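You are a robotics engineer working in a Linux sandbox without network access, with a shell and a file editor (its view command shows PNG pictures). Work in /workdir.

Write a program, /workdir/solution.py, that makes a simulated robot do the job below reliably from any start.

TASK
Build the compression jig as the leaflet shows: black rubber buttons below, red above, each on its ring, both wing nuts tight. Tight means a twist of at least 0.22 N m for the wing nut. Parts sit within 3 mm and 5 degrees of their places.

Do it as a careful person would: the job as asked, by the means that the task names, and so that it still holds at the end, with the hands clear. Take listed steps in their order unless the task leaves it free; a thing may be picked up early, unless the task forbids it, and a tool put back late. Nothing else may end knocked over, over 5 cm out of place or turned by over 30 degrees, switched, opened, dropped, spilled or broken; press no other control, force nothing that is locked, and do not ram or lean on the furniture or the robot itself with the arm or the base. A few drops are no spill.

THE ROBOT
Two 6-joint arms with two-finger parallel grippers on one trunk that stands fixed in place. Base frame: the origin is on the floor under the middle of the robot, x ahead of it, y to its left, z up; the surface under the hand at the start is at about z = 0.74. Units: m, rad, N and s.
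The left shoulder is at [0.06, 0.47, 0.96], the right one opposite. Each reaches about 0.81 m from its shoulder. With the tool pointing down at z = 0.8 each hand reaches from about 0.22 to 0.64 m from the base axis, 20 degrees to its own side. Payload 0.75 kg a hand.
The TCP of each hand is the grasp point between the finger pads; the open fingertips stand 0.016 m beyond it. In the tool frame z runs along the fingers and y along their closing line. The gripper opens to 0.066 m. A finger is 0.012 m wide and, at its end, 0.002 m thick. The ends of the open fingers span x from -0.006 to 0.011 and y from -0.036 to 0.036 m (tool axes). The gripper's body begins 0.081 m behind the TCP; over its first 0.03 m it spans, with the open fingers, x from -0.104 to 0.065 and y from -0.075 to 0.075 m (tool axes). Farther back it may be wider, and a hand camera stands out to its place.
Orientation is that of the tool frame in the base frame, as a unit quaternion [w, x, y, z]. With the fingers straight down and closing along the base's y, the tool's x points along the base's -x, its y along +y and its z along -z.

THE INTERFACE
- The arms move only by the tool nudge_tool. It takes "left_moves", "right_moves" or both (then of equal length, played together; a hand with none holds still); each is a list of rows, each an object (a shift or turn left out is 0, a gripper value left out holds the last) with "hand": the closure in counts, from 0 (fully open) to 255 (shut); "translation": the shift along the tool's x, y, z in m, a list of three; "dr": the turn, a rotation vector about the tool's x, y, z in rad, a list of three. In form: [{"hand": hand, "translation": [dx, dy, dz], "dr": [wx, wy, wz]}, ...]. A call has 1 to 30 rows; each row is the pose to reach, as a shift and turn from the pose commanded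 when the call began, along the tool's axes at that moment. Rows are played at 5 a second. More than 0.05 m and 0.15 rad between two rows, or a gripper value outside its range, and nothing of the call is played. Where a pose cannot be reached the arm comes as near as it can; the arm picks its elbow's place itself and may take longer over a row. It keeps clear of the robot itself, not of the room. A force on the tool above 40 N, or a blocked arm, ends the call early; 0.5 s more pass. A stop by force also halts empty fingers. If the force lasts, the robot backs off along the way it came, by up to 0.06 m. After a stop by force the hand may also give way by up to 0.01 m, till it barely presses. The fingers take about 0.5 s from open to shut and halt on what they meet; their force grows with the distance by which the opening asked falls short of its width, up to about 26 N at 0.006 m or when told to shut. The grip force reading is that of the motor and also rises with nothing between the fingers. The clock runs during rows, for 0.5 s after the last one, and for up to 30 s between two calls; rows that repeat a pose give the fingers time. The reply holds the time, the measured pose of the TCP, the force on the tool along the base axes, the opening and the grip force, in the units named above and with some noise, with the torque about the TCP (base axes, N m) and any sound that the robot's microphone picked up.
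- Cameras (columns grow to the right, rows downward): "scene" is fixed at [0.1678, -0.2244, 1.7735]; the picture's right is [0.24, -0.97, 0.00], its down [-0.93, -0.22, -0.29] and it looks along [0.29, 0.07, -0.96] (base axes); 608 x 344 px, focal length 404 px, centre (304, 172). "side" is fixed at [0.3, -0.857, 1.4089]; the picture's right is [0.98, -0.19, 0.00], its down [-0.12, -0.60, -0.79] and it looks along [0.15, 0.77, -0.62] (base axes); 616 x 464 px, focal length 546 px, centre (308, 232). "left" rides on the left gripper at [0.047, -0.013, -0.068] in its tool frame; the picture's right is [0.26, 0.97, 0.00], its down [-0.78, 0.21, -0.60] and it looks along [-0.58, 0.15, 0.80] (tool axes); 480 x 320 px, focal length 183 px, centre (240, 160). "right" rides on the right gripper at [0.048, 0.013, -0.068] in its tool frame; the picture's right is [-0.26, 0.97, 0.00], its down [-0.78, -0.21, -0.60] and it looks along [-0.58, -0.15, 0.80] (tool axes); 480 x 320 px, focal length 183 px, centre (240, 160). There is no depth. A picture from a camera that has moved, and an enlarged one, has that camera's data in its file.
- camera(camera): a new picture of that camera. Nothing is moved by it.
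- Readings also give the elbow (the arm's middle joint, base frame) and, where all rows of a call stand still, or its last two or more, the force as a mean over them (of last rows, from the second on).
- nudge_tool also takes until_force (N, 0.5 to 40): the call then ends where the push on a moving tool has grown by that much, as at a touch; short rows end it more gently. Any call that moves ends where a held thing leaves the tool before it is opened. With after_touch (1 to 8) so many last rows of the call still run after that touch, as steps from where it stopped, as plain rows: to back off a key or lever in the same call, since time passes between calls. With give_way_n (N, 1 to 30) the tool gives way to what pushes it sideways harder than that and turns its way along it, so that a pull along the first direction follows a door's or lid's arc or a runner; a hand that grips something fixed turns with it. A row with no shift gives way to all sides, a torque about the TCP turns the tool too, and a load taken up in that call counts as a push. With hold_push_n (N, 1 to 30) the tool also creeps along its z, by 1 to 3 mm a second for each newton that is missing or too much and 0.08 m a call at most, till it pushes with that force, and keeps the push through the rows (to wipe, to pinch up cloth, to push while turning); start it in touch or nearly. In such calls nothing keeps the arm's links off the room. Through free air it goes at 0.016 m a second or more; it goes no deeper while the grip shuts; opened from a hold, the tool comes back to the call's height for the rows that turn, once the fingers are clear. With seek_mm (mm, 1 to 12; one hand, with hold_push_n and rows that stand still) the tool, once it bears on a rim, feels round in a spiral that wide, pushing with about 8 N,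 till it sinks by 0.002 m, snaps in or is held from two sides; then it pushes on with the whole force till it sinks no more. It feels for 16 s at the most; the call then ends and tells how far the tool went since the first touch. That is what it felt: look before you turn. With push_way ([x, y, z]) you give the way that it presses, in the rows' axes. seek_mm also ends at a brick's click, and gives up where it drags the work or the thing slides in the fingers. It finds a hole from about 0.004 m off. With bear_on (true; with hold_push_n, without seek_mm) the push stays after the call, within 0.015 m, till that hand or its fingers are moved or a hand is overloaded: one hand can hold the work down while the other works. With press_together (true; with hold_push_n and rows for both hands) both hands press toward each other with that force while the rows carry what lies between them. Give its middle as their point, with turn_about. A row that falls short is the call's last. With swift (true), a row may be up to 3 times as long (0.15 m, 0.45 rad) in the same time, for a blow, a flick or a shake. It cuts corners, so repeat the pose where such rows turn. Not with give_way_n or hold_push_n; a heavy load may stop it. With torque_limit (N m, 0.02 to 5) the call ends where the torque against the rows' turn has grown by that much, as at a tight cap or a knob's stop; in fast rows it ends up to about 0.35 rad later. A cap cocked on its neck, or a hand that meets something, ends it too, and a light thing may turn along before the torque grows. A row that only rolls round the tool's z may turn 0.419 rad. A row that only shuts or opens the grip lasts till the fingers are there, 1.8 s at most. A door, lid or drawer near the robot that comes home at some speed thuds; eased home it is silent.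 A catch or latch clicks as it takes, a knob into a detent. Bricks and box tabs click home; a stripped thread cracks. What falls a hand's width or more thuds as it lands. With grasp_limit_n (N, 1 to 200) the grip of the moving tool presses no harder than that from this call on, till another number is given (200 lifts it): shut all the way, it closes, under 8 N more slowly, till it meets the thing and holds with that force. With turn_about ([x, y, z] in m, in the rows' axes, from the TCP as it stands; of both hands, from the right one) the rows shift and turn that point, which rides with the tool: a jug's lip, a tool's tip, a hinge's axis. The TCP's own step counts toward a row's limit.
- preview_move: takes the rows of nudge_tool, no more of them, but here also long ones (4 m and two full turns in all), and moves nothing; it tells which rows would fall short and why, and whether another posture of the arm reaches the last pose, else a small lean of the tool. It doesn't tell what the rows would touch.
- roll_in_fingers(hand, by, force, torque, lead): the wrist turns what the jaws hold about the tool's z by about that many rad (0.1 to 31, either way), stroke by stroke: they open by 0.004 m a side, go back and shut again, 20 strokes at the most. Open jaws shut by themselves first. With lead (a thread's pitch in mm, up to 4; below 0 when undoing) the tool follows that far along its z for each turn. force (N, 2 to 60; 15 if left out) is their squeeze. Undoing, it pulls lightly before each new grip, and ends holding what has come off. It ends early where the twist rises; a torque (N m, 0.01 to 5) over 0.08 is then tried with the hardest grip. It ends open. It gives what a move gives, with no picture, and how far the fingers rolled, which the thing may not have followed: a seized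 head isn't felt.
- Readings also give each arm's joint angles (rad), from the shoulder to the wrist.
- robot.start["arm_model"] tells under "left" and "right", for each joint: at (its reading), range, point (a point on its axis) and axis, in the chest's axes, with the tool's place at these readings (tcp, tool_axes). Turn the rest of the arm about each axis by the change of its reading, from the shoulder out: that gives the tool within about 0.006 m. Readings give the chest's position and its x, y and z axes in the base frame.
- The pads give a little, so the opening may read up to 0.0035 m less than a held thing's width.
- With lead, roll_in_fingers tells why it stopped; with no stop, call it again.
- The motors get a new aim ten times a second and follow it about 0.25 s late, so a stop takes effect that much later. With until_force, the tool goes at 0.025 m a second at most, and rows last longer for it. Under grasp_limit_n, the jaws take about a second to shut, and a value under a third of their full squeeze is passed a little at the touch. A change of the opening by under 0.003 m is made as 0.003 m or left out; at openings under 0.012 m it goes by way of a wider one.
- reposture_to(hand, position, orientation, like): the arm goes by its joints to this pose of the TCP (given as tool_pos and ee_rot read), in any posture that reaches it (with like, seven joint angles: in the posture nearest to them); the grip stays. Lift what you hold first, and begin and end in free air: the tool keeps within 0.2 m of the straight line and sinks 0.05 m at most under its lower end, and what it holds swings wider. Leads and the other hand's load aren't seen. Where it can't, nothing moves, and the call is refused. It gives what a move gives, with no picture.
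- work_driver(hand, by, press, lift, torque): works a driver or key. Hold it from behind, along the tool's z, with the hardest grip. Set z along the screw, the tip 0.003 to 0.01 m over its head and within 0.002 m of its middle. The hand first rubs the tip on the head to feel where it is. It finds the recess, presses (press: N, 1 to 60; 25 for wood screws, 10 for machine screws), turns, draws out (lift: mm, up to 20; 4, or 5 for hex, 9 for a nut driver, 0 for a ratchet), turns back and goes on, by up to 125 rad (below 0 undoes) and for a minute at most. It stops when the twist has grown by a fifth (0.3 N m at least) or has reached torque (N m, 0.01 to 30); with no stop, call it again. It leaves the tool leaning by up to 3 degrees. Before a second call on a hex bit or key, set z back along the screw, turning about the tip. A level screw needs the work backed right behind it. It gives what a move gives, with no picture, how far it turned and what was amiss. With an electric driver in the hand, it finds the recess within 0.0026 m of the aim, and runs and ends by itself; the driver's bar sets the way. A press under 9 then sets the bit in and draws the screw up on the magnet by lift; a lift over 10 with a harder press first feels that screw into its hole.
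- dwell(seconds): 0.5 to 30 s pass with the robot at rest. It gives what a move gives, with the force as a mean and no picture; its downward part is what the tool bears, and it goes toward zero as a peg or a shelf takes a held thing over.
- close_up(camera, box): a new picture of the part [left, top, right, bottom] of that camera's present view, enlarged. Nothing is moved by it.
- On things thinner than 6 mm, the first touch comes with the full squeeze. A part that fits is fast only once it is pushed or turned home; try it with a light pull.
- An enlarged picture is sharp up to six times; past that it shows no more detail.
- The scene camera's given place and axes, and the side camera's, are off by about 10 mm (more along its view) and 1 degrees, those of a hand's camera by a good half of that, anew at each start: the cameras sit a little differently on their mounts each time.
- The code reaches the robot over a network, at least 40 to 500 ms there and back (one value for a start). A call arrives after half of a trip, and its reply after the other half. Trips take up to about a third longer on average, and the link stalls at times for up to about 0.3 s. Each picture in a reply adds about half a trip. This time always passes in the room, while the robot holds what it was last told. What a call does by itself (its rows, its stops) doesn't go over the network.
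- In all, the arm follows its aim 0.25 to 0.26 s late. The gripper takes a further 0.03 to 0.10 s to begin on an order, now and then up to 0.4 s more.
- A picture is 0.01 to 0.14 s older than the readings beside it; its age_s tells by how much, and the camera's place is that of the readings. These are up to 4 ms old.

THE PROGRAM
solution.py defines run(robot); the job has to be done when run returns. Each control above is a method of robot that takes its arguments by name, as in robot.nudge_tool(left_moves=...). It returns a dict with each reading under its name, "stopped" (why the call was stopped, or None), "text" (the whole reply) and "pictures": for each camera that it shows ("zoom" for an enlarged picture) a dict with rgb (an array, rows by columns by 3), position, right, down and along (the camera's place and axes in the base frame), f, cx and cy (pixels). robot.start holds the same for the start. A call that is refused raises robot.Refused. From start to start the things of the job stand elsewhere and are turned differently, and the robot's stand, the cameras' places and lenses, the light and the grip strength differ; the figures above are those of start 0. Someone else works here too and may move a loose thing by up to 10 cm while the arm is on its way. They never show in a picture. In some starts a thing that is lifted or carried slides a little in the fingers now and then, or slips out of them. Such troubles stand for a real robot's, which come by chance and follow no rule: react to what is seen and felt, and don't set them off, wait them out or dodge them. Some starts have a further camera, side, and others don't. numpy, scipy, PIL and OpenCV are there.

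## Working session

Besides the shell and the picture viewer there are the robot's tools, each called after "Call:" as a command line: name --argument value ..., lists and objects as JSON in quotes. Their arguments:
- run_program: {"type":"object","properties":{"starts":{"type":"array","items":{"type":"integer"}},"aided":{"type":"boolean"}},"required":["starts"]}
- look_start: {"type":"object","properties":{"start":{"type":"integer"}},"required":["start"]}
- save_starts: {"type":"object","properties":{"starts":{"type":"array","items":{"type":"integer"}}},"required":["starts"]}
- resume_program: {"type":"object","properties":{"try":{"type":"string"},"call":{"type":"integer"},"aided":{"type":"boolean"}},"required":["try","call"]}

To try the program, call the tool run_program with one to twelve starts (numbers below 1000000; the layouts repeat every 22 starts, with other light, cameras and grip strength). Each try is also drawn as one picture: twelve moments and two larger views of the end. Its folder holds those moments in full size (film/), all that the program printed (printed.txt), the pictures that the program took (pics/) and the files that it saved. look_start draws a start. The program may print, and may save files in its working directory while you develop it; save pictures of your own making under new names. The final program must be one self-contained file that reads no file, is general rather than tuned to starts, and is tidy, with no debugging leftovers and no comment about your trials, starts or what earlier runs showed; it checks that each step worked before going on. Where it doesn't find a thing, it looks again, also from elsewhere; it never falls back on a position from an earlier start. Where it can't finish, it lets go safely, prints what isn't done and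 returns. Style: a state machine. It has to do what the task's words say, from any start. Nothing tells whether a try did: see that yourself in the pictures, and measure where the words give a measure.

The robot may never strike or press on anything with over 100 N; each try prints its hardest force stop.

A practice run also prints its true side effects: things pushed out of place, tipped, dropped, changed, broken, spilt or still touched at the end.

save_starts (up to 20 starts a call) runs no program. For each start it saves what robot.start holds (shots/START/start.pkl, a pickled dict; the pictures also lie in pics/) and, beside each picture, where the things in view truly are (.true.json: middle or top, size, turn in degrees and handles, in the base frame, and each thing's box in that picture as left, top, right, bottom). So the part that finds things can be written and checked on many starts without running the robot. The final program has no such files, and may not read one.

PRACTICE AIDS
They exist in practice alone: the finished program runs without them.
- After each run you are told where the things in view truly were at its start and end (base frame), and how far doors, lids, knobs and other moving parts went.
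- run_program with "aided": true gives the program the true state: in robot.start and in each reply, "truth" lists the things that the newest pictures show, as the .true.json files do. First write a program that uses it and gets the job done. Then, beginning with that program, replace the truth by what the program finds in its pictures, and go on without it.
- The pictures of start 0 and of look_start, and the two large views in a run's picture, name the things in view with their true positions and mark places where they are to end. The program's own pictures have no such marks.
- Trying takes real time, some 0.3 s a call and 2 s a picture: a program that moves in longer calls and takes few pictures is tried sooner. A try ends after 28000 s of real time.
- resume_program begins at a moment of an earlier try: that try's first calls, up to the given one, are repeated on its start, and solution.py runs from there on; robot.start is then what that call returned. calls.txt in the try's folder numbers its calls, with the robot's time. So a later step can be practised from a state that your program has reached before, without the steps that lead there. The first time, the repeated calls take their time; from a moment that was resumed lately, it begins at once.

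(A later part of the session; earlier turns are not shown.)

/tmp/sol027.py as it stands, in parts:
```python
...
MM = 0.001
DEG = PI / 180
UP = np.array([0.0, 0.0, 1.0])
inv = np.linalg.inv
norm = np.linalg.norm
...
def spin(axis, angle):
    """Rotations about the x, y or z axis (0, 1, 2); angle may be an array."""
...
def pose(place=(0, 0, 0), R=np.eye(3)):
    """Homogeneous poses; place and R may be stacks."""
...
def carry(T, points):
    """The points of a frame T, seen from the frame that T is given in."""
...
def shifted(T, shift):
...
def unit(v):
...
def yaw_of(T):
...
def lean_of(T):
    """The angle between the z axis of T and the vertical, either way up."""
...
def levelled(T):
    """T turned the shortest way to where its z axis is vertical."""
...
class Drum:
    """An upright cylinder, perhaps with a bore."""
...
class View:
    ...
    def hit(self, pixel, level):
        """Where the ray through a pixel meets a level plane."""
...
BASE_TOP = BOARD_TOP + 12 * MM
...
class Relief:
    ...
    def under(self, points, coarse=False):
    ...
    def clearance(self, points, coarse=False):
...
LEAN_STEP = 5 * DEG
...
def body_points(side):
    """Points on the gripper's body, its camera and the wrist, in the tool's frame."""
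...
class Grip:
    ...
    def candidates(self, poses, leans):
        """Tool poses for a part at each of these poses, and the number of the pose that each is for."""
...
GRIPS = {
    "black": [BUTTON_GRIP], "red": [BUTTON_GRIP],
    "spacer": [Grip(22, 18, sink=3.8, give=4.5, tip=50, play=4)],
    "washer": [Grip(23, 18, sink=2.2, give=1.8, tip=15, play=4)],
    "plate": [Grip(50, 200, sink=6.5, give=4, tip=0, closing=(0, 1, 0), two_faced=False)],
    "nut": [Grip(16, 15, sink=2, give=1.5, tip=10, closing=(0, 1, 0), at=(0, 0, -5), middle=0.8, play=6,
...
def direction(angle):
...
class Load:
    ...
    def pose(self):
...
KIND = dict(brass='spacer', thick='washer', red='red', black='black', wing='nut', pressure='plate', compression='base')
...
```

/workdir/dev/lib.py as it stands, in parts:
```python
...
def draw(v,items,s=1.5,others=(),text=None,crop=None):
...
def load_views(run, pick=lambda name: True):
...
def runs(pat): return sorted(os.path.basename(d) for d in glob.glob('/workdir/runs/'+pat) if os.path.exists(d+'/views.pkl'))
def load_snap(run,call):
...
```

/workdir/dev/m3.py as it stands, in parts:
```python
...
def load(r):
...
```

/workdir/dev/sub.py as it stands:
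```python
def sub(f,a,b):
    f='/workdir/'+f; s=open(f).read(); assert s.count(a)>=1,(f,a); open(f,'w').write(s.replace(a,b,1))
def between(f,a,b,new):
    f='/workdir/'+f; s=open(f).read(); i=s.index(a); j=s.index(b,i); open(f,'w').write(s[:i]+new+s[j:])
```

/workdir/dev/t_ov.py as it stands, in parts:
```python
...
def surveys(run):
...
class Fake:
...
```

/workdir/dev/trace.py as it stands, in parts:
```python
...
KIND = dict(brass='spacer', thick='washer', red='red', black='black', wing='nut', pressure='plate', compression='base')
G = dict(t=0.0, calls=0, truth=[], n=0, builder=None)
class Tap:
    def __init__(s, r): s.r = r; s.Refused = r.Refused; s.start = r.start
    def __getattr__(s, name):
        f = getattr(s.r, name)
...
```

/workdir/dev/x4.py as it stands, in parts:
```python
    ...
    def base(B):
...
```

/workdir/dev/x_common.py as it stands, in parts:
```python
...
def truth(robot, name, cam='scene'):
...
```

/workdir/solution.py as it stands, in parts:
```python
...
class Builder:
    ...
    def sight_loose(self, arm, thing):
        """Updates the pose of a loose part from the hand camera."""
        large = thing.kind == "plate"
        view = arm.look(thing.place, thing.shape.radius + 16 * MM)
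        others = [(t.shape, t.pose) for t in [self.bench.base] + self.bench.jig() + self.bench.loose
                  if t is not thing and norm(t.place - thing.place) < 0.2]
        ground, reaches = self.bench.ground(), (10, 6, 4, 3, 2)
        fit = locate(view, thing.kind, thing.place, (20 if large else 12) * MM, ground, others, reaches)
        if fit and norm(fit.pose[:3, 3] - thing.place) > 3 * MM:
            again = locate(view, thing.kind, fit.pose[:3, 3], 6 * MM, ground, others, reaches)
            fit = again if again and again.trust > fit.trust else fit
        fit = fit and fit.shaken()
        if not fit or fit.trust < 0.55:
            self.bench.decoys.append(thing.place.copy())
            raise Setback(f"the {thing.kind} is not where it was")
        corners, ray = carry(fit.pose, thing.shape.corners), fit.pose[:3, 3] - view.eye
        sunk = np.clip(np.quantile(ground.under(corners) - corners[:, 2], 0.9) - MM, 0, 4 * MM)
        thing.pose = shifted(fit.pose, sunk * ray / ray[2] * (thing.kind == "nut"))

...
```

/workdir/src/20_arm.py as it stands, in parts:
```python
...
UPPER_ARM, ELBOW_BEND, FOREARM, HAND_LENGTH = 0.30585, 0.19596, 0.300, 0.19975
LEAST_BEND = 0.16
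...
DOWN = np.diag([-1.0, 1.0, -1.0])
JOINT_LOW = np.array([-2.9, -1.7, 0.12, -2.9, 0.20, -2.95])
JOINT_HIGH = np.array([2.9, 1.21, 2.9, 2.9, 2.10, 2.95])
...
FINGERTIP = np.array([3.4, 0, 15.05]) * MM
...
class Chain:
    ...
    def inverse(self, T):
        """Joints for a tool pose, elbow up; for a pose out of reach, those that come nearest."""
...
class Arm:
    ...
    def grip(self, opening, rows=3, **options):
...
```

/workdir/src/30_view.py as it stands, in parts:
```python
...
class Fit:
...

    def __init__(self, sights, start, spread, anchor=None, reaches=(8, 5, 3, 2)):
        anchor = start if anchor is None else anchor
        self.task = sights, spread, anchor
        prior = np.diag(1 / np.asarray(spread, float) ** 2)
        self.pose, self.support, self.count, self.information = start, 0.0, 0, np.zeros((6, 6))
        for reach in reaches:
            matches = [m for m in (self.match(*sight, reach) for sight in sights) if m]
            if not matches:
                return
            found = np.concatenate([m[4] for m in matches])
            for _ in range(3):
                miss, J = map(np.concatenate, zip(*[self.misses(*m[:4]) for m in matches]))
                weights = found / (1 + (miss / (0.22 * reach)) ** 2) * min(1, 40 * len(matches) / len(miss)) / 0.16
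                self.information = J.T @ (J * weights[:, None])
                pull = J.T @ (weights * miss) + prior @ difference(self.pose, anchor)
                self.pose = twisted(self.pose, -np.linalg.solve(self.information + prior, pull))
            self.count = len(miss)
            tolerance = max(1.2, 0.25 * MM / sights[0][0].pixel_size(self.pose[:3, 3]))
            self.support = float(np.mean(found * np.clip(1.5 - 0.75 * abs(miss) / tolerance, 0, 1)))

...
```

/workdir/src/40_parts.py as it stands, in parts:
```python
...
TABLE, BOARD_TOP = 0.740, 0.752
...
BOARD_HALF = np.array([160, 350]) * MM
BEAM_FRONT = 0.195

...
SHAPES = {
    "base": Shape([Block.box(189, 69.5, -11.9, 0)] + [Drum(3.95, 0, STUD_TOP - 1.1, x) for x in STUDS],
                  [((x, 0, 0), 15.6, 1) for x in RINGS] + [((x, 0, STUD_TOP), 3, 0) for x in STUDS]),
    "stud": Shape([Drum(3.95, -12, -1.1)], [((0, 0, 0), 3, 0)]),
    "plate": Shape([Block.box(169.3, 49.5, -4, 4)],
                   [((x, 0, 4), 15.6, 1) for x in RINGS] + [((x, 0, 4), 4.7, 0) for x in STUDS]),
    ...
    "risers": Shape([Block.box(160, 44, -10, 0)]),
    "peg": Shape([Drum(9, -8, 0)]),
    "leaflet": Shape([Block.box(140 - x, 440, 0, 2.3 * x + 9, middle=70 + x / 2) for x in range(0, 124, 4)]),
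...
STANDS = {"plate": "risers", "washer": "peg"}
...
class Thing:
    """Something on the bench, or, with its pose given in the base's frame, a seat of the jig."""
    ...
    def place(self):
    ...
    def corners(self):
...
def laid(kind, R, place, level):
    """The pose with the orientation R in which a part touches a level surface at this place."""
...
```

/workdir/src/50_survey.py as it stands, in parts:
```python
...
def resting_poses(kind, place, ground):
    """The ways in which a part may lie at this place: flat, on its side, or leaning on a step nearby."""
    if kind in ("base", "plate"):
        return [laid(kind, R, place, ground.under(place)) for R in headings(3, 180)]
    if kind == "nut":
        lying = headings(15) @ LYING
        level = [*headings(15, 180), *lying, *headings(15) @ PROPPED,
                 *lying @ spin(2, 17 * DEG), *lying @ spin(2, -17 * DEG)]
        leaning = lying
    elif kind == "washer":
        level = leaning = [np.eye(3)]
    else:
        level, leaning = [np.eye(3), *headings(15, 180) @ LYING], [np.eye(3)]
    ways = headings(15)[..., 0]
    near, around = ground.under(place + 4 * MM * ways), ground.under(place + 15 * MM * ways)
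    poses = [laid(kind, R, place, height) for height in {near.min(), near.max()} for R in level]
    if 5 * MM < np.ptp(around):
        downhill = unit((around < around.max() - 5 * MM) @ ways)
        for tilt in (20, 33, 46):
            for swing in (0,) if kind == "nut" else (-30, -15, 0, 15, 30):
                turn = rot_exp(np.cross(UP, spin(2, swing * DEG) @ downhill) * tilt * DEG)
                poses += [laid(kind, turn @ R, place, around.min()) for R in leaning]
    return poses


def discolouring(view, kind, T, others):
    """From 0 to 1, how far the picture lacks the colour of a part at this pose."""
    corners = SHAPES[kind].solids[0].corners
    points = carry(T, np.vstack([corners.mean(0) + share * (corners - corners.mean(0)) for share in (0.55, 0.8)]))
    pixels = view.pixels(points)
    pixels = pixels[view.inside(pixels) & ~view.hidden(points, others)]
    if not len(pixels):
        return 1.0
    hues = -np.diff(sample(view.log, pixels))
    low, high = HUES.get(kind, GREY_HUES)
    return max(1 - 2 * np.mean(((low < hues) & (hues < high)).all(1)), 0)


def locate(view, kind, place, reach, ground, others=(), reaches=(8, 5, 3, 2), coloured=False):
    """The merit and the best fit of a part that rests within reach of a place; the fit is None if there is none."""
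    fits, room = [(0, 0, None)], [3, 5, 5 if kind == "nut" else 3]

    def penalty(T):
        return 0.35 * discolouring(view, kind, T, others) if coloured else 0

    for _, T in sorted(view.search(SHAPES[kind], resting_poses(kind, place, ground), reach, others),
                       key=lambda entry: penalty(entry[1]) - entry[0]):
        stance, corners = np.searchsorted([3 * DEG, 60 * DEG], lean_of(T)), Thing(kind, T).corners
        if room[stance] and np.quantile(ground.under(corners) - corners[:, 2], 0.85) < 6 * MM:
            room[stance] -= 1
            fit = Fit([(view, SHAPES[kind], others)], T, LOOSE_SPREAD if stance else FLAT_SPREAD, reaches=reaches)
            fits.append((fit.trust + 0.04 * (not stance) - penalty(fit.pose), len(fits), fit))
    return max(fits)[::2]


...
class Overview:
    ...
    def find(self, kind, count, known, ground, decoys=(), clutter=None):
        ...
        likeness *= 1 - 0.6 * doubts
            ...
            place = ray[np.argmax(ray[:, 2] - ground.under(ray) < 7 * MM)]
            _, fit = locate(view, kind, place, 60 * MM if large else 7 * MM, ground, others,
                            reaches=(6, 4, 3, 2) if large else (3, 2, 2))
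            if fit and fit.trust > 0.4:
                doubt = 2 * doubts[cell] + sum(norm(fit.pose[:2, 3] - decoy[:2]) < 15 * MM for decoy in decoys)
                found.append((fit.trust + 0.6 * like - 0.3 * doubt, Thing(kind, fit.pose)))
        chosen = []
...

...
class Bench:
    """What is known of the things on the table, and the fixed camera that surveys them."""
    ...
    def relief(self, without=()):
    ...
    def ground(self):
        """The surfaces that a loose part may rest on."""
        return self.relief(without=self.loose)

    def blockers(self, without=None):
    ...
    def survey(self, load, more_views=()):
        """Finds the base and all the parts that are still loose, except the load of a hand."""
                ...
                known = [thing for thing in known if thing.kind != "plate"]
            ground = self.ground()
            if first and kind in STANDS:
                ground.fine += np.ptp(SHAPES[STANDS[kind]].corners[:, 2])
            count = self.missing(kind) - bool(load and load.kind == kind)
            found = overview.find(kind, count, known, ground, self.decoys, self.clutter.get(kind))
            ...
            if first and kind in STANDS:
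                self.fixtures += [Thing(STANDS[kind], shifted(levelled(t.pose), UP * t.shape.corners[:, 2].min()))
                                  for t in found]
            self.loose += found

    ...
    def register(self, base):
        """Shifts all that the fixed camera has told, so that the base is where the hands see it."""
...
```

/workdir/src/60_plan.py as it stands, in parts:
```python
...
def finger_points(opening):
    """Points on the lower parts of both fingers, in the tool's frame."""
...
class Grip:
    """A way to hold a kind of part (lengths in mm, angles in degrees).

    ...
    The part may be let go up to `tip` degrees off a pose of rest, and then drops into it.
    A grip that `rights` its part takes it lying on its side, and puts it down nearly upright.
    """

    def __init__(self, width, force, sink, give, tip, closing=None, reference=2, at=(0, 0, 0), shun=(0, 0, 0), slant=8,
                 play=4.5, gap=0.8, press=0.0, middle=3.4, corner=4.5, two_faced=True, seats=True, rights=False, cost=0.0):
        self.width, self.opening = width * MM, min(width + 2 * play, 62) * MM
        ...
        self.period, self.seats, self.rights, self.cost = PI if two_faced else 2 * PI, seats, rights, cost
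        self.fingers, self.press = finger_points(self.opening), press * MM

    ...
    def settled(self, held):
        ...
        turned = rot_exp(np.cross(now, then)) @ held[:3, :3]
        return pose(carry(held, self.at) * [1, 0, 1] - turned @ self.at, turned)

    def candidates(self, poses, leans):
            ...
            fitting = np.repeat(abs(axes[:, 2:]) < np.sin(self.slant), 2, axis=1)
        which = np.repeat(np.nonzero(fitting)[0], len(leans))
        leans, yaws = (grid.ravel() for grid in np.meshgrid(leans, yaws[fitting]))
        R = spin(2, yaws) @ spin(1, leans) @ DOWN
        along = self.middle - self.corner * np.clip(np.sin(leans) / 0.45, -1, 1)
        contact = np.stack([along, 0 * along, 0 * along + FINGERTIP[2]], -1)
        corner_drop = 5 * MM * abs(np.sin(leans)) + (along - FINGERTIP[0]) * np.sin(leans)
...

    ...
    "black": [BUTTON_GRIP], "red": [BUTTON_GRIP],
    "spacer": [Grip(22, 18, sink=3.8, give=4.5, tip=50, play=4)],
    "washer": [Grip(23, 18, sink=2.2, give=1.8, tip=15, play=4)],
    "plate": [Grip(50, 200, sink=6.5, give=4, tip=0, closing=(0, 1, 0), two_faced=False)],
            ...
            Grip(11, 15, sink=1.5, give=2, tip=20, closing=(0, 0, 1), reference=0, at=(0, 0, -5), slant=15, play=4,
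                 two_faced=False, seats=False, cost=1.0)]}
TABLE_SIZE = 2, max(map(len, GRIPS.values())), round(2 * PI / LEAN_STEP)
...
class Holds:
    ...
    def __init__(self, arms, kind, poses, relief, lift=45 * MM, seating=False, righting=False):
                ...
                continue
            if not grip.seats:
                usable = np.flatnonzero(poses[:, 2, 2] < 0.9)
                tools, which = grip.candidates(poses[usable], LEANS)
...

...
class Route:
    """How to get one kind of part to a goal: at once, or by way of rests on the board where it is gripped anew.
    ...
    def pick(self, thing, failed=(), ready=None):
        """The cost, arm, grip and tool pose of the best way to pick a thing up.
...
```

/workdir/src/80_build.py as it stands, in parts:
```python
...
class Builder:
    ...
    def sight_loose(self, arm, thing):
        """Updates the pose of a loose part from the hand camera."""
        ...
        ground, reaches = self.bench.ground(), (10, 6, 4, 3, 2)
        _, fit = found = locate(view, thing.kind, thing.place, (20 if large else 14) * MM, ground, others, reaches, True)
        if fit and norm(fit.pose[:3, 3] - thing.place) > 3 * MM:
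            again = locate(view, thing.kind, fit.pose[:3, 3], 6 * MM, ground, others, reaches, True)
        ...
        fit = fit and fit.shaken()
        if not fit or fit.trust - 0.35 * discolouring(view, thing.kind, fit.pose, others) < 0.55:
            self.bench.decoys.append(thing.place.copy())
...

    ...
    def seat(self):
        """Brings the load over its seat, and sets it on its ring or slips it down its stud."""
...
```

```bash
cd /workdir && cat dev/t_survey.py | head -30; cat dev/t_ov.py | head -30; ls runs/027_start18/pics | head -12 | tr '\n' ' '; grep -n "STANDS\|fixtures" src/*.py | grep -v "^src/50"
```

```text
exec(open('/workdir/dev/lib.py').read())
import time
class Fake:
    def __init__(s,D): s.D=D; s.k=0
    def camera(s,camera): s.k=0; return dict(pictures=dict(scene=s.D['wide']))
    def close_up(s,camera,box): s.k+=1; return dict(pictures=dict(zoom=s.D['tiles'][s.k-1]))
KIND=dict(brass='spacer',thick='washer',red='red',black='black',wing='nut',pressure='plate',compression='base')
def bench_of(f):
    D=pickle.load(open(f,'rb')); b=Bench(Fake(D)); b.survey(None)
    t=[t for t in D['truth'] if 'base' in t['name']][0]
    b.register(pose([*t['centre'][:2],BASE_TOP],spin(2,yaw_of(b.base.pose)-yaw_of(b.board.pose))))
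    return b,D
if __name__=='__main__':
  for f in sorted(glob.glob('runs/01[67]_start*/data.pkl')):
    s=f.split('start')[1].split('/')[0]
    if len(sys.argv)>1 and s not in sys.argv[1:]: continue
    t0=time.time(); b,D=bench_of(f); out=[]; errs=[]
    for t in D['truth']:
        k=KIND[t['name'].split()[0]]
        if k=='base': continue
        c=[x for x in b.loose if x.kind==k]
        if not c: out.append(('MISS',k)); continue
        x=min(c,key=lambda x:norm(x.place-t['centre'])); e=(x.place-t['centre'])*1e3; tl=min(t['tilt'],180-t['tilt']); errs.append(e)
        if norm(e)>5 or abs(lean_of(x.pose)/DEG-tl)>12: out.append((k,t['centre'],t['tilt'],e.round(0).tolist(),round(lean_of(x.pose)/DEG)))
    L=b.fixtures[0]
    print(s,'%.1fs'%(time.time()-t0),len(b.loose),np.median(np.abs(errs),0).round(1),'leaf',(L.place[:2]*1e3).round(),round(yaw_of(L.pose)/DEG),'nuts',[((x.place[:2]*1e3).round().tolist(),round(lean_of(x.pose)/DEG)) for x in b.loose if x.kind=='nut'],out)
    b.robot=None; pickle.dump(b,open(f'dev/bench{s}.pkl','wb'))
exec(open('/workdir/dev/lib.py').read())
def surveys(run):
    D=f'/workdir/runs/{run}/pics/'; fs=sorted(glob.glob(D+'*.json'),key=lambda f:int(os.path.basename(f).split('_')[0]))
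    def pic(f):
        j=json.load(open(f)); j['rgb']=np.array(Image.open(f[:-4]+'png').convert('RGB')); return j
    out=[]
    for i,f in enumerate(fs):
        if f.endswith('_scene.json') and not os.path.basename(f).startswith('000'):
            z=[g for g in fs[i+1:i+7] if 'zoom' in g]
            if len(z)==6: out.append(dict(wide=pic(f),tiles=[pic(g) for g in z]))
    return out
class Fake:
    def __init__(s,D): s.D=D; s.k=0
    def camera(s,camera): s.k=0; return dict(pictures=dict(scene=s.D['wide']))
    def close_up(s,camera,box): s.k+=1; return dict(pictures=dict(zoom=s.D['tiles'][s.k-1]))
if __name__=='__main__':
    run=sys.argv[1]; S=surveys(run); b=load_snap(run,int(sys.argv[3])).bench; b.robot=Fake(S[int(sys.argv[2])])
    views=b.photograph(); b.survey(None); print([(t.kind,(t.place*1e3).round()) for t in b.loose+b.fixtures])
    ims=[draw(v,[(t.shape,t.pose) for t in b.fixtures[1:]+b.loose],s=1) for v in views[1:]]
    Image.fromarray(np.vstack([np.hstack(ims[3:][::-1]),np.hstack(ims[:3][::-1])])).save('pics/m.png')
000_left.json 000_left.png 000_right.json 000_right.png 000_scene.json 000_scene.png 000_side.json 000_side.png 001_left.json 001_left.png 002_right.json 002_right.png src/40_parts.py:36:STANDS = {"plate": "risers", "washer": "peg"}
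src/60_plan.py:305:        self.fixed = np.array([(*carry(t.pose, [x * MM, 0, 0])[:2], radius * MM) for t in bench.fixtures
src/60_plan.py:308:        self.movable = [thing for thing in bench.loose if thing.kind not in STANDS]
src/60_plan.py:312:        places = [t.place[:2] for t in self.bench.fixtures if t.kind == kind] or [self.start[:2]]
```

```bash
cd /workdir && sed -n 300,320p src/60_plan.py; ls shots/3 shots/3/pics | head -20 | tr '\n' ' '; cat > dev/t_first.py <<'P'
exec(open('/workdir/dev/t_ov.py').read().split("if __name__")[0])
for run in runs(sys.argv[1]):
    s=int(run.split('start')[1]); S=surveys(run)
    V=pickle.load(open(f'/workdir/runs/{run}/views.pkl','rb'))
    tf=glob.glob(f'/workdir/shots/{s%22}/pics/*scene.true.json')[0]; truth=json.load(open(tf)); truth=truth if isinstance(truth,list) else list(truth.values())[0]
    b=Bench(Fake(S[0])); b.survey(None)
    t=[t for t in truth if 'base' in t['name']][0]; c=t.get('centre',t.get('middle'))
    b.register(pose([*c[:2],BASE_TOP],spin(2,yaw_of(b.base.pose)-yaw_of(b.board.pose)))); out=[]
    for t in truth:
        k=KIND.get(t['name'].split()[0]); c=np.array(t.get('centre',t.get('middle')))
        if k in('base',None): continue
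        d=min([norm(x.place-c) for x in b.loose if x.kind==k],default=9)
        if d>.009: out.append((k,(c*1e3).round().tolist(),round(d*1e3)))
    print(run,len(b.loose),out,flush=True)
P
(python dev/t_first.py '025*' > /tmp/a0.txt 2>&1 &); python dev/t_first.py '027*' 2>&1 | tail -12; cat /tmp/a0.txt | tail
```

```text
    def __init__(self, arms, bench):
        self.bench, self.start = bench, state_of(bench.base.pose)
        self.shoulders = np.array([arm.chain.shoulder[:2] for arm in arms])
        self.nut_shoulder, self.plate_shoulder = self.nearest("peg"), self.nearest("risers")
        self.fixed = np.array([(*carry(t.pose, [x * MM, 0, 0])[:2], radius * MM) for t in bench.fixtures
                               for x, radius in {"risers": [(x, 29) for x in range(-66, 67, 22)],
                                                 "peg": [(0, 13)]}.get(t.kind, ())]).reshape(-1, 3)
        self.movable = [thing for thing in bench.loose if thing.kind not in STANDS]
        self.discs = np.array([(*t.place[:2], t.shape.radius) for t in self.movable]).reshape(-1, 3)

    def nearest(self, kind):
        places = [t.place[:2] for t in self.bench.fixtures if t.kind == kind] or [self.start[:2]]
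        return self.shoulders[norm(self.shoulders - np.mean(places, 0), axis=1).argmin()]

    def overhang(self, states):
        local = carry(inv(self.bench.board.pose), base_at(states)[..., :3, 3])
        return (abs(local[..., :2]) - BOARD_HALF).max(-1)

    def shortfall(self, states):
        """By how much (m) the base is too far for turning the nuts or lowering the plates, or too near an edge."""
shots/3: pics start.pkl  shots/3/pics: 000_left.json 000_left.png 000_left.true.json 000_right.json 000_right.png 000_right.true.json 000_scene.json 000_scene.png 000_scene.true.json 000_side.json 000_side.png 000_side.true.json Traceback (most recent call last):
  File "/workdir/dev/t_first.py", line 7, in <module>
    t=[t for t in truth if 'base' in t['name']][0]; c=t.get('centre',t.get('middle'))
                  ^^^^^
TypeError: 'float' object is not iterable
```

```bash
cd /workdir && head -c 400 shots/3/pics/000_scene.true.json; python - <<'P'
s=open('/workdir/dev/t_first.py').read()
s=s.replace("""tf=glob.glob(f'/workdir/shots/{s%22}/pics/*scene.true.json')[0]; truth=json.load(open(tf)); truth=truth if isinstance(truth,list) else list(truth.values())[0]""",
"""truth=[]
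    for tf in sorted(glob.glob(f'/workdir/shots/{s%22}/pics/*.true.json')):
        for t in [v for v in json.load(open(tf)).values() if isinstance(v,list) and v and isinstance(v[0],dict)][0:1]:
            truth+=[x for x in t if not any(y.get('centre')==x.get('centre') for y in truth)]""")
open('/workdir/dev/t_first.py','w').write(s)
P
(python dev/t_first.py '025*' > /tmp/a0.txt 2>&1 &); python dev/t_first.py '027*' 2>&1 | tail -12; cat /tmp/a0.txt | tail
```

```text
{"time_s": 0.0, "things": [{"name": "compression jig base", "centre": [0.499, 0.078, 0.79], "size": [0.19, 0.07, 0.077], "yaw": 4.0, "tilt": 0, "foot_top_z": [0.752, 0.829], "box": [244, 130, 290, 206]}, {"name": "brass spacer", "centre": [0.677, 0.29, 0.745], "size": [0.022, 0.022, 0.009], "yaw": -150.0, "tilt": 180, "foot_top_z": [0.74, 0.749], "box": [214, 83, 222, 92]}, {"name": "brass spacer"027_start12 16 []
027_start13 16 []
027_start14 16 []
027_start16 16 []
027_start17 16 []
027_start18 16 [('spacer', [545.0, 318.0, 751.0], 86), ('washer', [580.0, -200.0, 762.0], 60)]
027_start2 16 []
027_start3 16 []
027_start7 16 []
027_start9 16 []
025_start0 16 []
025_start1 16 []
025_start10 16 []
025_start11 16 []
025_start4 16 []
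025_start5 16 []
025_start6 16 []
025_start8 16 []
```

```bash
cd /workdir && python - <<'P'
import sys; sys.path.insert(0,'dev')
from sub import *
f='src/50_survey.py'
sub(f,'''    poses = [laid(kind, R, place, height) for height in {near.min(), near.max()} for R in level]
''','''    heights = {near.min(), near.max()} | ({BOARD_TOP + PEG_HEIGHT} if kind == "washer" else set())
    poses = [laid(kind, R, place, height) for height in heights for R in level]
''')
sub(f,'''reaches=(8, 5, 3, 2), coloured=False):''','''reaches=(8, 5, 3, 2)):''')
sub(f,'''    fits, room = [(0, 0, None)], [3, 5, 5 if kind == "nut" else 3]

    def penalty(T):
        return 0.35 * discolouring(view, kind, T, others) if coloured else 0

''','''    fits, room = [(0, 0, None)], [3, 5, 5 if kind == "nut" else 3]
''')
sub(f,'penalty(entry[1]) - entry[0]','discolouring(view, kind, entry[1], others) - entry[0]')
sub(f,'''            fits.append((fit.trust + 0.04 * (not stance) - penalty(fit.pose), len(fits), fit))''','''            fits.append((fit.trust + 0.04 * (not stance) - discolouring(view, kind, fit.pose, others), len(fits), fit))''')
sub(f,'''    """From 0 to 1, how far the picture lacks the colour of a part at this pose."""''','''    """By how much a fit is marked down as the picture lacks the part's colour at this pose."""''')
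sub(f,'''    if not len(pixels):
        return 1.0
''','''    if not len(pixels):
        return 0.0
''')
sub(f,'return max(1 - 2 * np.mean(','return 0.35 * max(1 - 2 * np.mean(')
sub(f,'''            _, fit = locate(view, kind, place, 60 * MM if large else 7 * MM, ground, others,
                            reaches=(6, 4, 3, 2) if large else (3, 2, 2))
''','''            merit, fit = locate(view, kind, place, 60 * MM if large else 7 * MM, ground, others,
                                reaches=(6, 4, 3, 2) if large else (3, 2, 2))
''')
sub(f,'found.append((fit.trust + 0.6 * like','found.append((merit + 0.6 * like')
sub(f,'''        return self.relief(without=self.loose)
''','''        return self.relief(without=self.loose + [thing for thing in self.fixtures if thing.kind == "peg"])
''')
sub(f,'''            if first and kind in STANDS:
                ground.fine += np.ptp(SHAPES[STANDS[kind]].corners[:, 2])
''','''            if first and kind == "plate":
                ground.fine += np.ptp(SHAPES["risers"].corners[:, 2])
''')
sub(f,'''                self.fixtures += [Thing(STANDS[kind], shifted(levelled(t.pose), UP * t.shape.corners[:, 2].min()))
                                  for t in found]
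''','''                top = BOARD_TOP + np.ptp(SHAPES[STANDS[kind]].corners[:, 2])
                self.fixtures += [Thing(STANDS[kind], pose([*t.place[:2], top], spin(2, yaw_of(t.pose)))) for t in found]
''')
f='src/40_parts.py'
sub(f,'BEAM_FRONT = 0.195','BEAM_FRONT, PEG_HEIGHT = 0.195, 8 * MM')
sub(f,'Drum(9, -8, 0)','Drum(9, -PEG_HEIGHT / MM, 0)')
f='src/80_build.py'
sub(f,'others, reaches, True)\n        if fit and','others, reaches)\n        if fit and')
sub(f,'others, reaches, True)','others, reaches)')
sub(f,'fit.trust - 0.35 * discolouring','fit.trust - discolouring')
P
(python dev/t_first.py '025*' > /tmp/a0.txt 2>&1 &); python dev/t_first.py '027*' 2>&1 | tail -12 | grep -v '16 \[\]'; sleep 3; cat /tmp/a0.txt | grep -v '16 \[\]';  python dev/t_loose.py '027_start18'
```

```text
027_start16 16 [('washer', [580.0, -310.0, 762.0], 9)]
027_start17 16 [('washer', [580.0, -310.0, 762.0], 10)]
025_start4 16 [('washer', [580.0, -210.0, 762.0], 9)]
025_start8 16 [('washer', [580.0, -310.0, 762.0], 9)]
027_start18 182:bl z-0.1 tilt36/36, 289:sp NONE, 301:sp NONE, 313:sp NONE, 325:sp z0.6 tilt41/44, 337:sp NONE, 349:sp NONE, 361:sp NONE, 373:sp z-0.9 tilt46/44, 375:sp z0.0 tilt31/44, 387:sp z-0.5 tilt45/44, 389:sp z-0.8 tilt46/44, 391:sp z-0.5 tilt45/44, 393:sp z-0.4 tilt37/44, 395:sp z-0.6 tilt45/44, 407:sp z-1.0 tilt46/44
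```

```bash
cd /workdir && python - <<'P'
import sys; sys.path.insert(0,'dev')
from sub import *
f='src/50_survey.py'
sub(f,'''            ground = self.ground()
            if first and kind == "plate":
                ground.fine += np.ptp(SHAPES["risers"].corners[:, 2])
''','''            ground = self.relief(without=self.loose)
            if first and kind in STANDS:
                ground.fine += np.ptp(SHAPES[STANDS[kind]].corners[:, 2])
''')
sub(f,'''        """The surfaces that a loose part may rest on."""''','''        """The surfaces that a loose part may rest on, apart from the washers' pegs."""''')
P
cat > /tmp/d.py <<'P'
exec(open('/workdir/dev/lib.py').read())
r=[r for r in load_views('027_start2',lambda n:n.startswith('loose')) if r.call==480][0]
b=load_snap('027_start2',480); print(carry(inv(b.bench.board.pose),r.T[:3,3])*1e3, r.T[:3,3]*1e3,[a.chain.shoulder for a in b.arms], b.bench.base.place, ELBOW_BEND, JOINT_LOW,JOINT_HIGH)
th=Thing('spacer',r.T); grip=GRIPS['spacer'][0]; b.bench.loose=[t for t in b.bench.loose if norm(t.place-th.place)>.03]; rel=b.bench.relief()
print((rel.under(th.place+np.outer(np.arange(-16,-6),[MM,0,0]))*1e3).round())
tools,_=grip.candidates(r.T[None],np.arange(-14,8)*LEAN_STEP); arm=b.arms[1]
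q=arm.chain.inverse(tools); high=arm.chain.inverse(shifted(tools,UP*.045)); ok=arm.reaches(q,.08)&arm.reaches(high,.04)
rise=np.maximum(grip.gap-rel.clearance(carry(tools,grip.fingers)),0); room=rise+rel.clearance(carry(tools,body_points('right')),coarse=True)
for k in np.flatnonzero(arm.reaches(q,0)&(rise<.008)): print(round(yaw_of(tools[k])/DEG),round(lean_of(tools[k])/DEG),ok[k],'rise%.1f room%.0f'%(rise[k]*1e3,room[k]*1e3),q[k])
P
python /tmp/d.py | head -50; grep -n "def reaches" -A8 src/20_arm.py
```

```text
[170.91 -27.98  -8.11] [ 674.41 -102.45  743.89] [array([0.06, 0.47, 0.96]), array([ 0.06, -0.47,  0.96])] [ 0.42 -0.05  0.76] 0.19596 [-2.9  -1.7   0.12 -2.9   0.2  -2.95] [2.9  1.21 2.9  2.9  2.1  2.95]
[752. 752. 752. 752. 752. 752. 752. 740. 740. 740.]
129:    def reaches(self, q, margin=0.0):
130-        read = q - self.offsets
131-        stretched = q[..., 2] < ELBOW_BEND + LEAST_BEND + margin
132-        return ((read > JOINT_LOW) & (read < JOINT_HIGH)).all(-1) & ~stretched
133-
134-    # motion
135-
136-    def play(self, aims, opening=None, **options):
137-        """Sends joint aims as rows; returns why the robot stopped early, if it did."""
```

```bash
cd /workdir && sed -i '$d' /tmp/d.py && cat >> /tmp/d.py <<'P'
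print(len(tools),arm.reaches(q,0).sum(), LEAST_BEND)
ks=np.flatnonzero(arm.reaches(q,-.05))
for k in ks[np.argsort(rise[ks])][:14]: print(round(yaw_of(tools[k])/DEG),round(lean_of(tools[k])/DEG),ok[k],'rise%.1f room%.0f'%(rise[k]*1e3,room[k]*1e3),q[k],arm.offsets[1])
for lean in (30,35,40,45,50,55,60,65):
    T=pose(R=spin(2,.55)@spin(1,-lean*DEG)@DOWN); out=[]
    for d in np.arange(.66,.78,.002):
        P=shifted(T,np.r_[arm.chain.shoulder[:2]+d*direction(.55),.746]-carry(T,FINGERTIP)); out.append(arm.reaches(arm.chain.inverse(P),0))
    print(lean, 'reach', .66+.002*sum(out), 'body',(carry(P,body_points('right'))[:,2].min()-.752)*1e3)
P
python /tmp/d.py | tail -n +3; sed -n '1,/^class Slack/p' src/20_arm.py
```

```text
528 15 0.16
-165 45 True rise8.7 room17 [ 0.61  1.19  0.78 -0.55  0.48  0.75] 0.004951140176174704
-165 50 True rise9.2 room9 [ 0.62  1.16  0.89 -0.85  0.36  1.05] 0.004951140176174704
-165 55 True rise9.8 room1 [ 0.62  1.15  0.98 -1.29  0.31  1.49] 0.004951140176174704
-165 60 True rise10.4 room-7 [ 0.63  1.15  1.04 -1.75  0.32  1.96] 0.004951140176174704
-150 40 True rise10.8 room27 [ 0.54  1.21  0.71 -0.02  0.53  0.04] 0.004951140176174704
-165 65 True rise11.0 room-14 [ 0.64  1.16  1.08 -2.09  0.39  2.29] 0.004951140176174704
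-150 45 True rise11.0 room19 [ 0.54  1.16  0.86 -0.04  0.34  0.05] 0.004951140176174704
-150 50 True rise11.2 room11 [ 0.54  1.13  0.97 -0.09  0.18  0.1 ] 0.004951140176174704
-165 70 True rise11.6 room-22 [ 0.64  1.18  1.1  -2.3   0.49  2.5 ] 0.004951140176174704
-135 45 True rise12.7 room21 [ 0.48  1.18  0.8   0.52  0.45 -0.69] 0.004951140176174704
-135 60 True rise12.7 room-4 [ 0.46  1.14  1.05  1.83  0.29 -2.01] 0.004951140176174704
-135 70 True rise12.7 room-21 [ 0.45  1.18  1.11  2.38  0.47 -2.56] 0.004951140176174704
-135 50 True rise12.7 room12 [ 0.47  1.15  0.91  0.82  0.33 -1.  ] 0.004951140176174704
-135 55 True rise12.7 room4 [ 0.46  1.14  0.99  1.31  0.27 -1.49] 0.004951140176174704
30 reach 0.6980000000000001 body 34.75883704927296
35 reach 0.7120000000000001 body 26.81784811819743
40 reach 0.722 body 18.62709554698394
45 reach 0.7180000000000001 body 10.24891590841115
50 reach 0.686 body 1.7470722084115264
55 reach 0.66 body -6.813731388904176
60 reach 0.66 body -15.368341999005942
65 reach 0.66 body -23.851653869735646


# ---------------------------------------------------------------- the arms

UPPER_ARM, ELBOW_BEND, FOREARM, HAND_LENGTH = 0.30585, 0.19596, 0.300, 0.19975
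LEAST_BEND = 0.16
FLANGE = spin(1, PI / 2)
DOWN = np.diag([-1.0, 1.0, -1.0])
JOINT_LOW = np.array([-2.9, -1.7, 0.12, -2.9, 0.20, -2.95])
JOINT_HIGH = np.array([2.9, 1.21, 2.9, 2.9, 2.10, 2.95])
WRIST, SHORT_REACH = [3, 4, 5], [1, 3, 4, 5]
FULL_OPENING = 0.066
FINGERTIP = np.array([3.4, 0, 15.05]) * MM
NOMINAL_MOUNT = {
    "left": pose([47.6 * MM, -12.6 * MM, -68.5 * MM],
                 proper([[.2563, -.7759, -.5765], [.9666, .2059, .1526], [0, -.5963, .8027]])),
    "right": pose([47.4 * MM, 12.7 * MM, -67.4 * MM],
                  proper([[-.2563, -.7757, -.5767], [.9666, -.2056, -.1530], [0, -.5967, .8025]]))}


class Chain:
    """Kinematics of one arm; joint vectors and poses may be stacks."""

    def __init__(self, side):
        self.sign = 1 if side == "right" else -1
        self.shoulder = np.array([0.06, -0.47 * self.sign, 0.96])

    def links(self, q):
        """Elbow, wrist centre and tool pose."""
        q, s = np.asarray(q, float), self.sign
        heading = spin(2, s * q[..., 0])
        elbow = self.shoulder + UPPER_ARM * (heading @ spin(1, q[..., 1] + ELBOW_BEND))[..., 2]
        forearm = heading @ spin(1, q[..., 1] + q[..., 2] - PI / 2)
        wrist = elbow + FOREARM * forearm[..., 0]
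        R = forearm @ spin(0, s * q[..., 3]) @ spin(1, q[..., 4]) @ spin(0, s * q[..., 5]) @ FLANGE
        return elbow, wrist, pose(wrist + HAND_LENGTH * R[..., 2], R)

    def forward(self, q):
        return self.links(q)[2]

    def inverse(self, T):
        """Joints for a tool pose, elbow up; for a pose out of reach, those that come nearest."""
        s = self.sign
        w = T[..., :3, 3] - HAND_LENGTH * T[..., :3, 2] - self.shoulder
        d = norm(w, axis=-1)
        heading = np.arctan2(w[..., 1], w[..., 0])
        rise = np.arcsin(w[..., 2] / d)
        d = np.minimum(d, (UPPER_ARM + FOREARM) * np.cos(LEAST_BEND / 2 - 0.005))
        upper = np.arccos(np.clip((UPPER_ARM ** 2 + d * d - FOREARM ** 2) / (2 * UPPER_ARM * d), -1, 1))
        lower = np.arccos(np.clip((FOREARM ** 2 + d * d - UPPER_ARM ** 2) / (2 * FOREARM * d), -1, 1))
        lift, pitch = PI / 2 - rise - upper - ELBOW_BEND, lower - rise
        M = np.swapaxes(spin(2, heading) @ spin(1, pitch), -1, -2) @ T[..., :3, :3] @ FLANGE.T
        return np.stack([s * heading, lift, pitch + PI / 2 - lift,
                         s * np.arctan2(M[..., 1, 0], -M[..., 2, 0]),
                         np.arccos(np.clip(M[..., 0, 0], -1, 1)),
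                         s * np.arctan2(M[..., 0, 1], M[..., 0, 2])], -1)

    def weight_torques(self, q, payload):
        """Roughly the torque (N m) that gravity puts on each joint."""
        elbow, wrist, tool = self.links(q + np.vstack([np.zeros(6), 1e-5 * np.eye(6)]))
        hand = tool[:, 2] @ [-0.01, 0, -0.12, 1]
        energy = 9.81 * (0.85 * elbow[:, 2] + 0.44 * wrist[:, 2] + 0.72 * hand + payload * tool[:, 2, 3])
        return (energy[0] - energy[1:]) / 1e-5


class Slack:
```

```bash
cd /workdir; grep -n "nut" runs/024_start15/trace.txt | cut -c1-150 | head -14; python - <<'P'
import json,glob
for s in (15,19,7):
    seen=set()
    for f in glob.glob(f'/workdir/shots/{s}/pics/*.true.json'):
        for t in json.load(open(f))['things']:
            if t['foot_top_z'][0]<.75 and str(t['centre']) not in seen: seen.add(str(t['centre'])); print(s,t['name'],t['centre'],t['size'],t['yaw'],t['tilt'],t['foot_top_z'])
import pickle; print(pickle.load(open('/workdir/shots/3/start.pkl','rb'))['arm_model']['right']['joints'][1] if 1 else '')
P
python mont.py 4 0.65 $(ls runs/024_start15/s*_loose_nut.jpg | tail -4) >/dev/null
```

```text
2:  12 #13    survey 16 [('red', [647.0, -321.0, 754.0], 40), ('nut', [640.0, -60.0, 760.0], 87), ('nut', [464.0, -377.0, 759.0], 87)] base [ 517.4 -1
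16:  88 #52 CHOOSE nut
28: 115 #69 CHOOSE nut
36: 139 #81 CHOOSE nut
48: 165 #98 CHOOSE nut
56: 180 #108 CHOOSE nut
64: 196 #119 CHOOSE nut
72: 209 #129 CHOOSE nut
80: 223 #139 CHOOSE nut
82: 228 #141    loose nut trust0.87 [ 484.4 -378.2  762.2] err[2.4 0.8 2.2] tilt88/90
83: 228 #141    take nut right grip 3 lean25 q [ 0.4  0.7  1.5 -0.4  1.1 -0.9]
87: 239 #149    held nut trust0.79 H[13.5 10.6 12.4] pitch-68 w10.4 err[2.4 0.9 2.8] tilt87/88
90: 243 #151    held nut trust0.78 H[13.9 10.7 11.4] pitch-69 w10.4 err[ 4.7 -2.   2.6] tilt25/25
91: 252 #157    loose nut trust0.83 [ 423.7 -407.5  764.1] err[ 3.7 -0.5  2.1] tilt2/0
15 red rubber button [0.662, -0.323, 0.754] [0.029, 0.029, 0.012] -17.0 41 [0.738, 0.77]
19 red rubber button [0.611, -0.409, 0.754] [0.029, 0.029, 0.012] 142.0 45 [0.736, 0.773]
7 red rubber button [0.661, -0.11, 0.754] [0.029, 0.029, 0.012] -65.0 46 [0.735, 0.773]
7 wing nut [0.618, -0.342, 0.76] [0.04, 0.016, 0.02] 118.0 90 [0.746, 0.773]Traceback (most recent call last):
  File "<stdin>", line 7, in <module>
KeyError: 'joints'
```

View /workdir/pics/m.png

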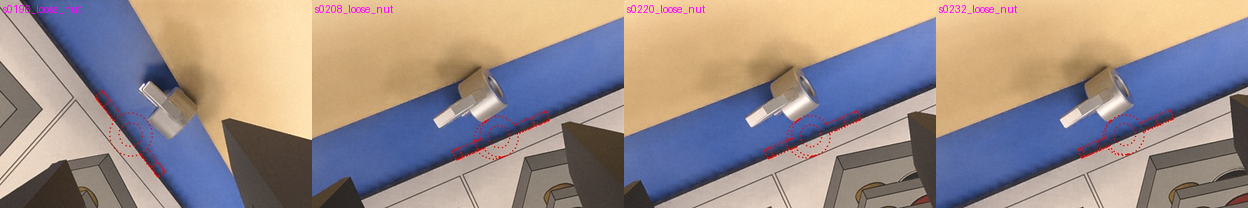

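```bash
cd /workdir && python - <<'P'
import sys; sys.path.insert(0,'dev')
from sub import *
f='src/60_plan.py'
sub(f,'''    A grip that `rights` its part takes it lying on its side, and puts it down nearly upright.
''','''    A grip that `rights` its part takes it lying on its side, and puts it down nearly upright.
    A ring that is held `aside` is taken by its wall, with the corner of one leaning finger in its hole.
''')
sub(f,'''                 play=4.5, gap=0.8, press=0.0, middle=3.4, corner=4.5, two_faced=True, seats=True, rights=False, cost=0.0):''',
'''                 play=4.5, gap=0.8, press=0.0, middle=3.4, corner=4.5, aside=0.0,
                 two_faced=True, seats=True, rights=False, cost=0.0):''')
sub(f,'self.fingers, self.press = finger_points(self.opening), press * MM','self.fingers, self.press, self.aside = finger_points(self.opening), press * MM, aside * MM')
sub(f,'return pose(carry(held, self.at) * [1, 0, 1] - turned @ self.at, turned)','return pose(carry(held, self.at) * [1, 0, 1] + [0, self.aside, 0] - turned @ self.at, turned)')
sub(f,'''        which = np.repeat(np.nonzero(fitting)[0], len(leans))
''','''        leans = leans[abs(leans) > 27 * DEG] if self.aside else leans
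        which = np.repeat(np.nonzero(fitting)[0], len(leans))
''')
sub(f,'np.stack([along, 0 * along, 0 * along + FINGERTIP[2]], -1)','np.stack(np.broadcast_arrays(along, self.aside, FINGERTIP[2]), -1)')
sub(f,'''    "spacer": [Grip(22, 18, sink=3.8, give=4.5, tip=50, play=4)],
''','''    "spacer": [Grip(22, 18, sink=3.8, give=4.5, tip=50, play=4),
               *[Grip(7.6, 18, sink=-1.6, give=1.6, tip=30, play=2.5, gap=0, press=1.5, aside=7.6 * s, seats=False, cost=8.0)
                 for s in (1, -1)]],
''')
sub(f,'''                 two_faced=False, seats=False, cost=1.0)]}''','''                 two_faced=False, seats=False, cost=1.0),
            *[Grip(15, 15, sink=2.5, give=3, tip=50, closing=(0, 0, 1), reference=0, at=(15 * s, 0, 0.9), shun=(s, 0, 0),
                   slant=20, two_faced=False, seats=False, cost=6.0)
              for s in (1, -1)]]}''')
sub(f,'''            if not grip.seats:
                usable''','''            if kind == "nut" and not grip.seats:
                usable''')
f='src/50_survey.py'
sub(f,'''        downhill = unit((around''','''        if kind == "nut":
            poses += [laid(kind, R @ spin(2, roll * DEG), place, around.min()) for R in lying for roll in (-75, -48, 48, 75)]
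        downhill = unit((around''')
P
cat > /tmp/d.py <<'P'
exec(open('/workdir/dev/lib.py').read())
class A:
    def look(s,*a): return s.v
ims=[]
for run,kind,calls in (('027_start2','spacer',(480,)),('024_start15','nut',(196,208,232)),('027_start17','nut',None)):
  for r in load_views(run,lambda n:n.startswith('loose')):
    if r.kind!=kind or (calls and r.call not in calls) or (not calls and not 600<r.call<650): continue
    b=load_snap(run,r.call); a=A(); a.v=r.view; c=r.view.hit(r.view.size/2,.755); th=Thing(kind,pose(c)); b.bench.loose=[t for t in b.bench.loose if norm(t.place-c)>.035]
    try: b.sight_loose(a,th)
    except Setback: print(r.call,'none',c); ims.append(draw(r.view,[],s=.5)); continue
    b.bench.loose.append(th); seat=[s for s in b.bench.seats if s.kind==kind][0]
    R=Route(b.arms,b.bench,kind,b.bench.base.pose@seat.pose,b.chance,ignore=[th]); cost,arm,grip,tool=R.pick(th)
    print(run,r.call,th.place*1e3,'axis',th.pose[:3,2],'wing',th.pose[:3,0],'cost',cost,arm and (arm.side,GRIPS[kind].index(grip),round(lean_of(tool)/DEG),arm.chain.inverse(tool)))
    ims.append(draw(r.view,[(th.shape,th.pose)],s=.5))
while len(ims)%4: ims.append(ims[0]*0)
cv2.imwrite('pics/m.png',np.vstack([np.hstack(ims[i:i+4]) for i in range(0,len(ims),4)])[...,::-1])
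P
python /tmp/d.py; grep -n "nut\|!!" runs/027_start17/trace.txt | sed -n 2,14p | cut -c1-170
```

```text
027_start2 480 [ 673.93 -102.6   744.53] axis [ 0.01 -0.02  1.  ] wing [ 1.    0.05 -0.01] cost inf None
024_start15 196 [660.   -67.05 761.53] axis [ 0.42 -0.87 -0.26] wing [ 0.49  0.46 -0.74] cost 28.71464554495512 ('right', 6, 50, array([ 0.63,  1.06,  1.01, -0.56,  0.25,  0.66]))
024_start15 208 [663.55 -63.91 758.65] axis [ 0.29 -0.95 -0.09] wing [ 0.58  0.25 -0.78] cost 29.067259252490746 ('right', 6, 50, array([ 0.68,  1.11,  0.9 , -0.79,  0.41,  0.99]))
024_start15 232 [664.44 -63.24 757.57] axis [ 0.32 -0.94 -0.09] wing [ 0.58  0.27 -0.77] cost 29.14666521533769 ('right', 6, 50, array([ 0.67,  1.11,  0.9 , -0.76,  0.39,  0.95]))
027_start17 616 [393.81 166.56 761.84] axis [0.01 0.01 1.  ] wing [ 0.99  0.11 -0.02] cost 0.07059741925957057 ('left', 0, 0, array([0.74, 0.63, 1.65, 0.  , 0.85, 0.84]))
647 none [ 0.61 -0.23  0.76]
366: 852 #551 CHOOSE nut
368: 857 #553    loose nut trust0.64 [ 644.6 -162.6  760.1] notruth
369: 857 #553 !! SETBACK no way is found to pick up the nut
372: 868 #563    survey 2 [('nut', [624.0, -240.0, 761.0], 90), ('nut', [648.0, -169.0, 761.0], 89)] base [390.8 -48.2 -14. ]
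373: 868 #563 CHOOSE nut
375: 881 #565    loose nut trust0.55 [ 650.5 -162.5  755.5] notruth
376: 881 #565 !! SETBACK no way is found to pick up the nut
379: 892 #575    survey 2 [('nut', [624.0, -240.0, 760.0], 89), ('nut', [612.0, -230.0, 762.0], 1)] base [390.8 -48.2 -14. ]
380: 892 #575 CHOOSE nut
382: 904 #577    loose nut trust0.81 [ 624.7 -238.3  759.6] err[ 1.7  4.7 -0.4] tilt88/90
383: 904 #577    take nut right grip 1 lean-10 q [ 0.4  1.1  0.8 -0.1  1.1  0.4]
387: 915 #585    held nut trust0.85 H[6.5 0.7 6.7] pitch-97 w37.4 err[ 2.   4.7 -0.1] tilt87/88
390: 919 #587    held nut trust0.86 H[6.7 0.7 6.3] pitch-96 w37.4 err[4.3 2.6 1.4] tilt89/87
```

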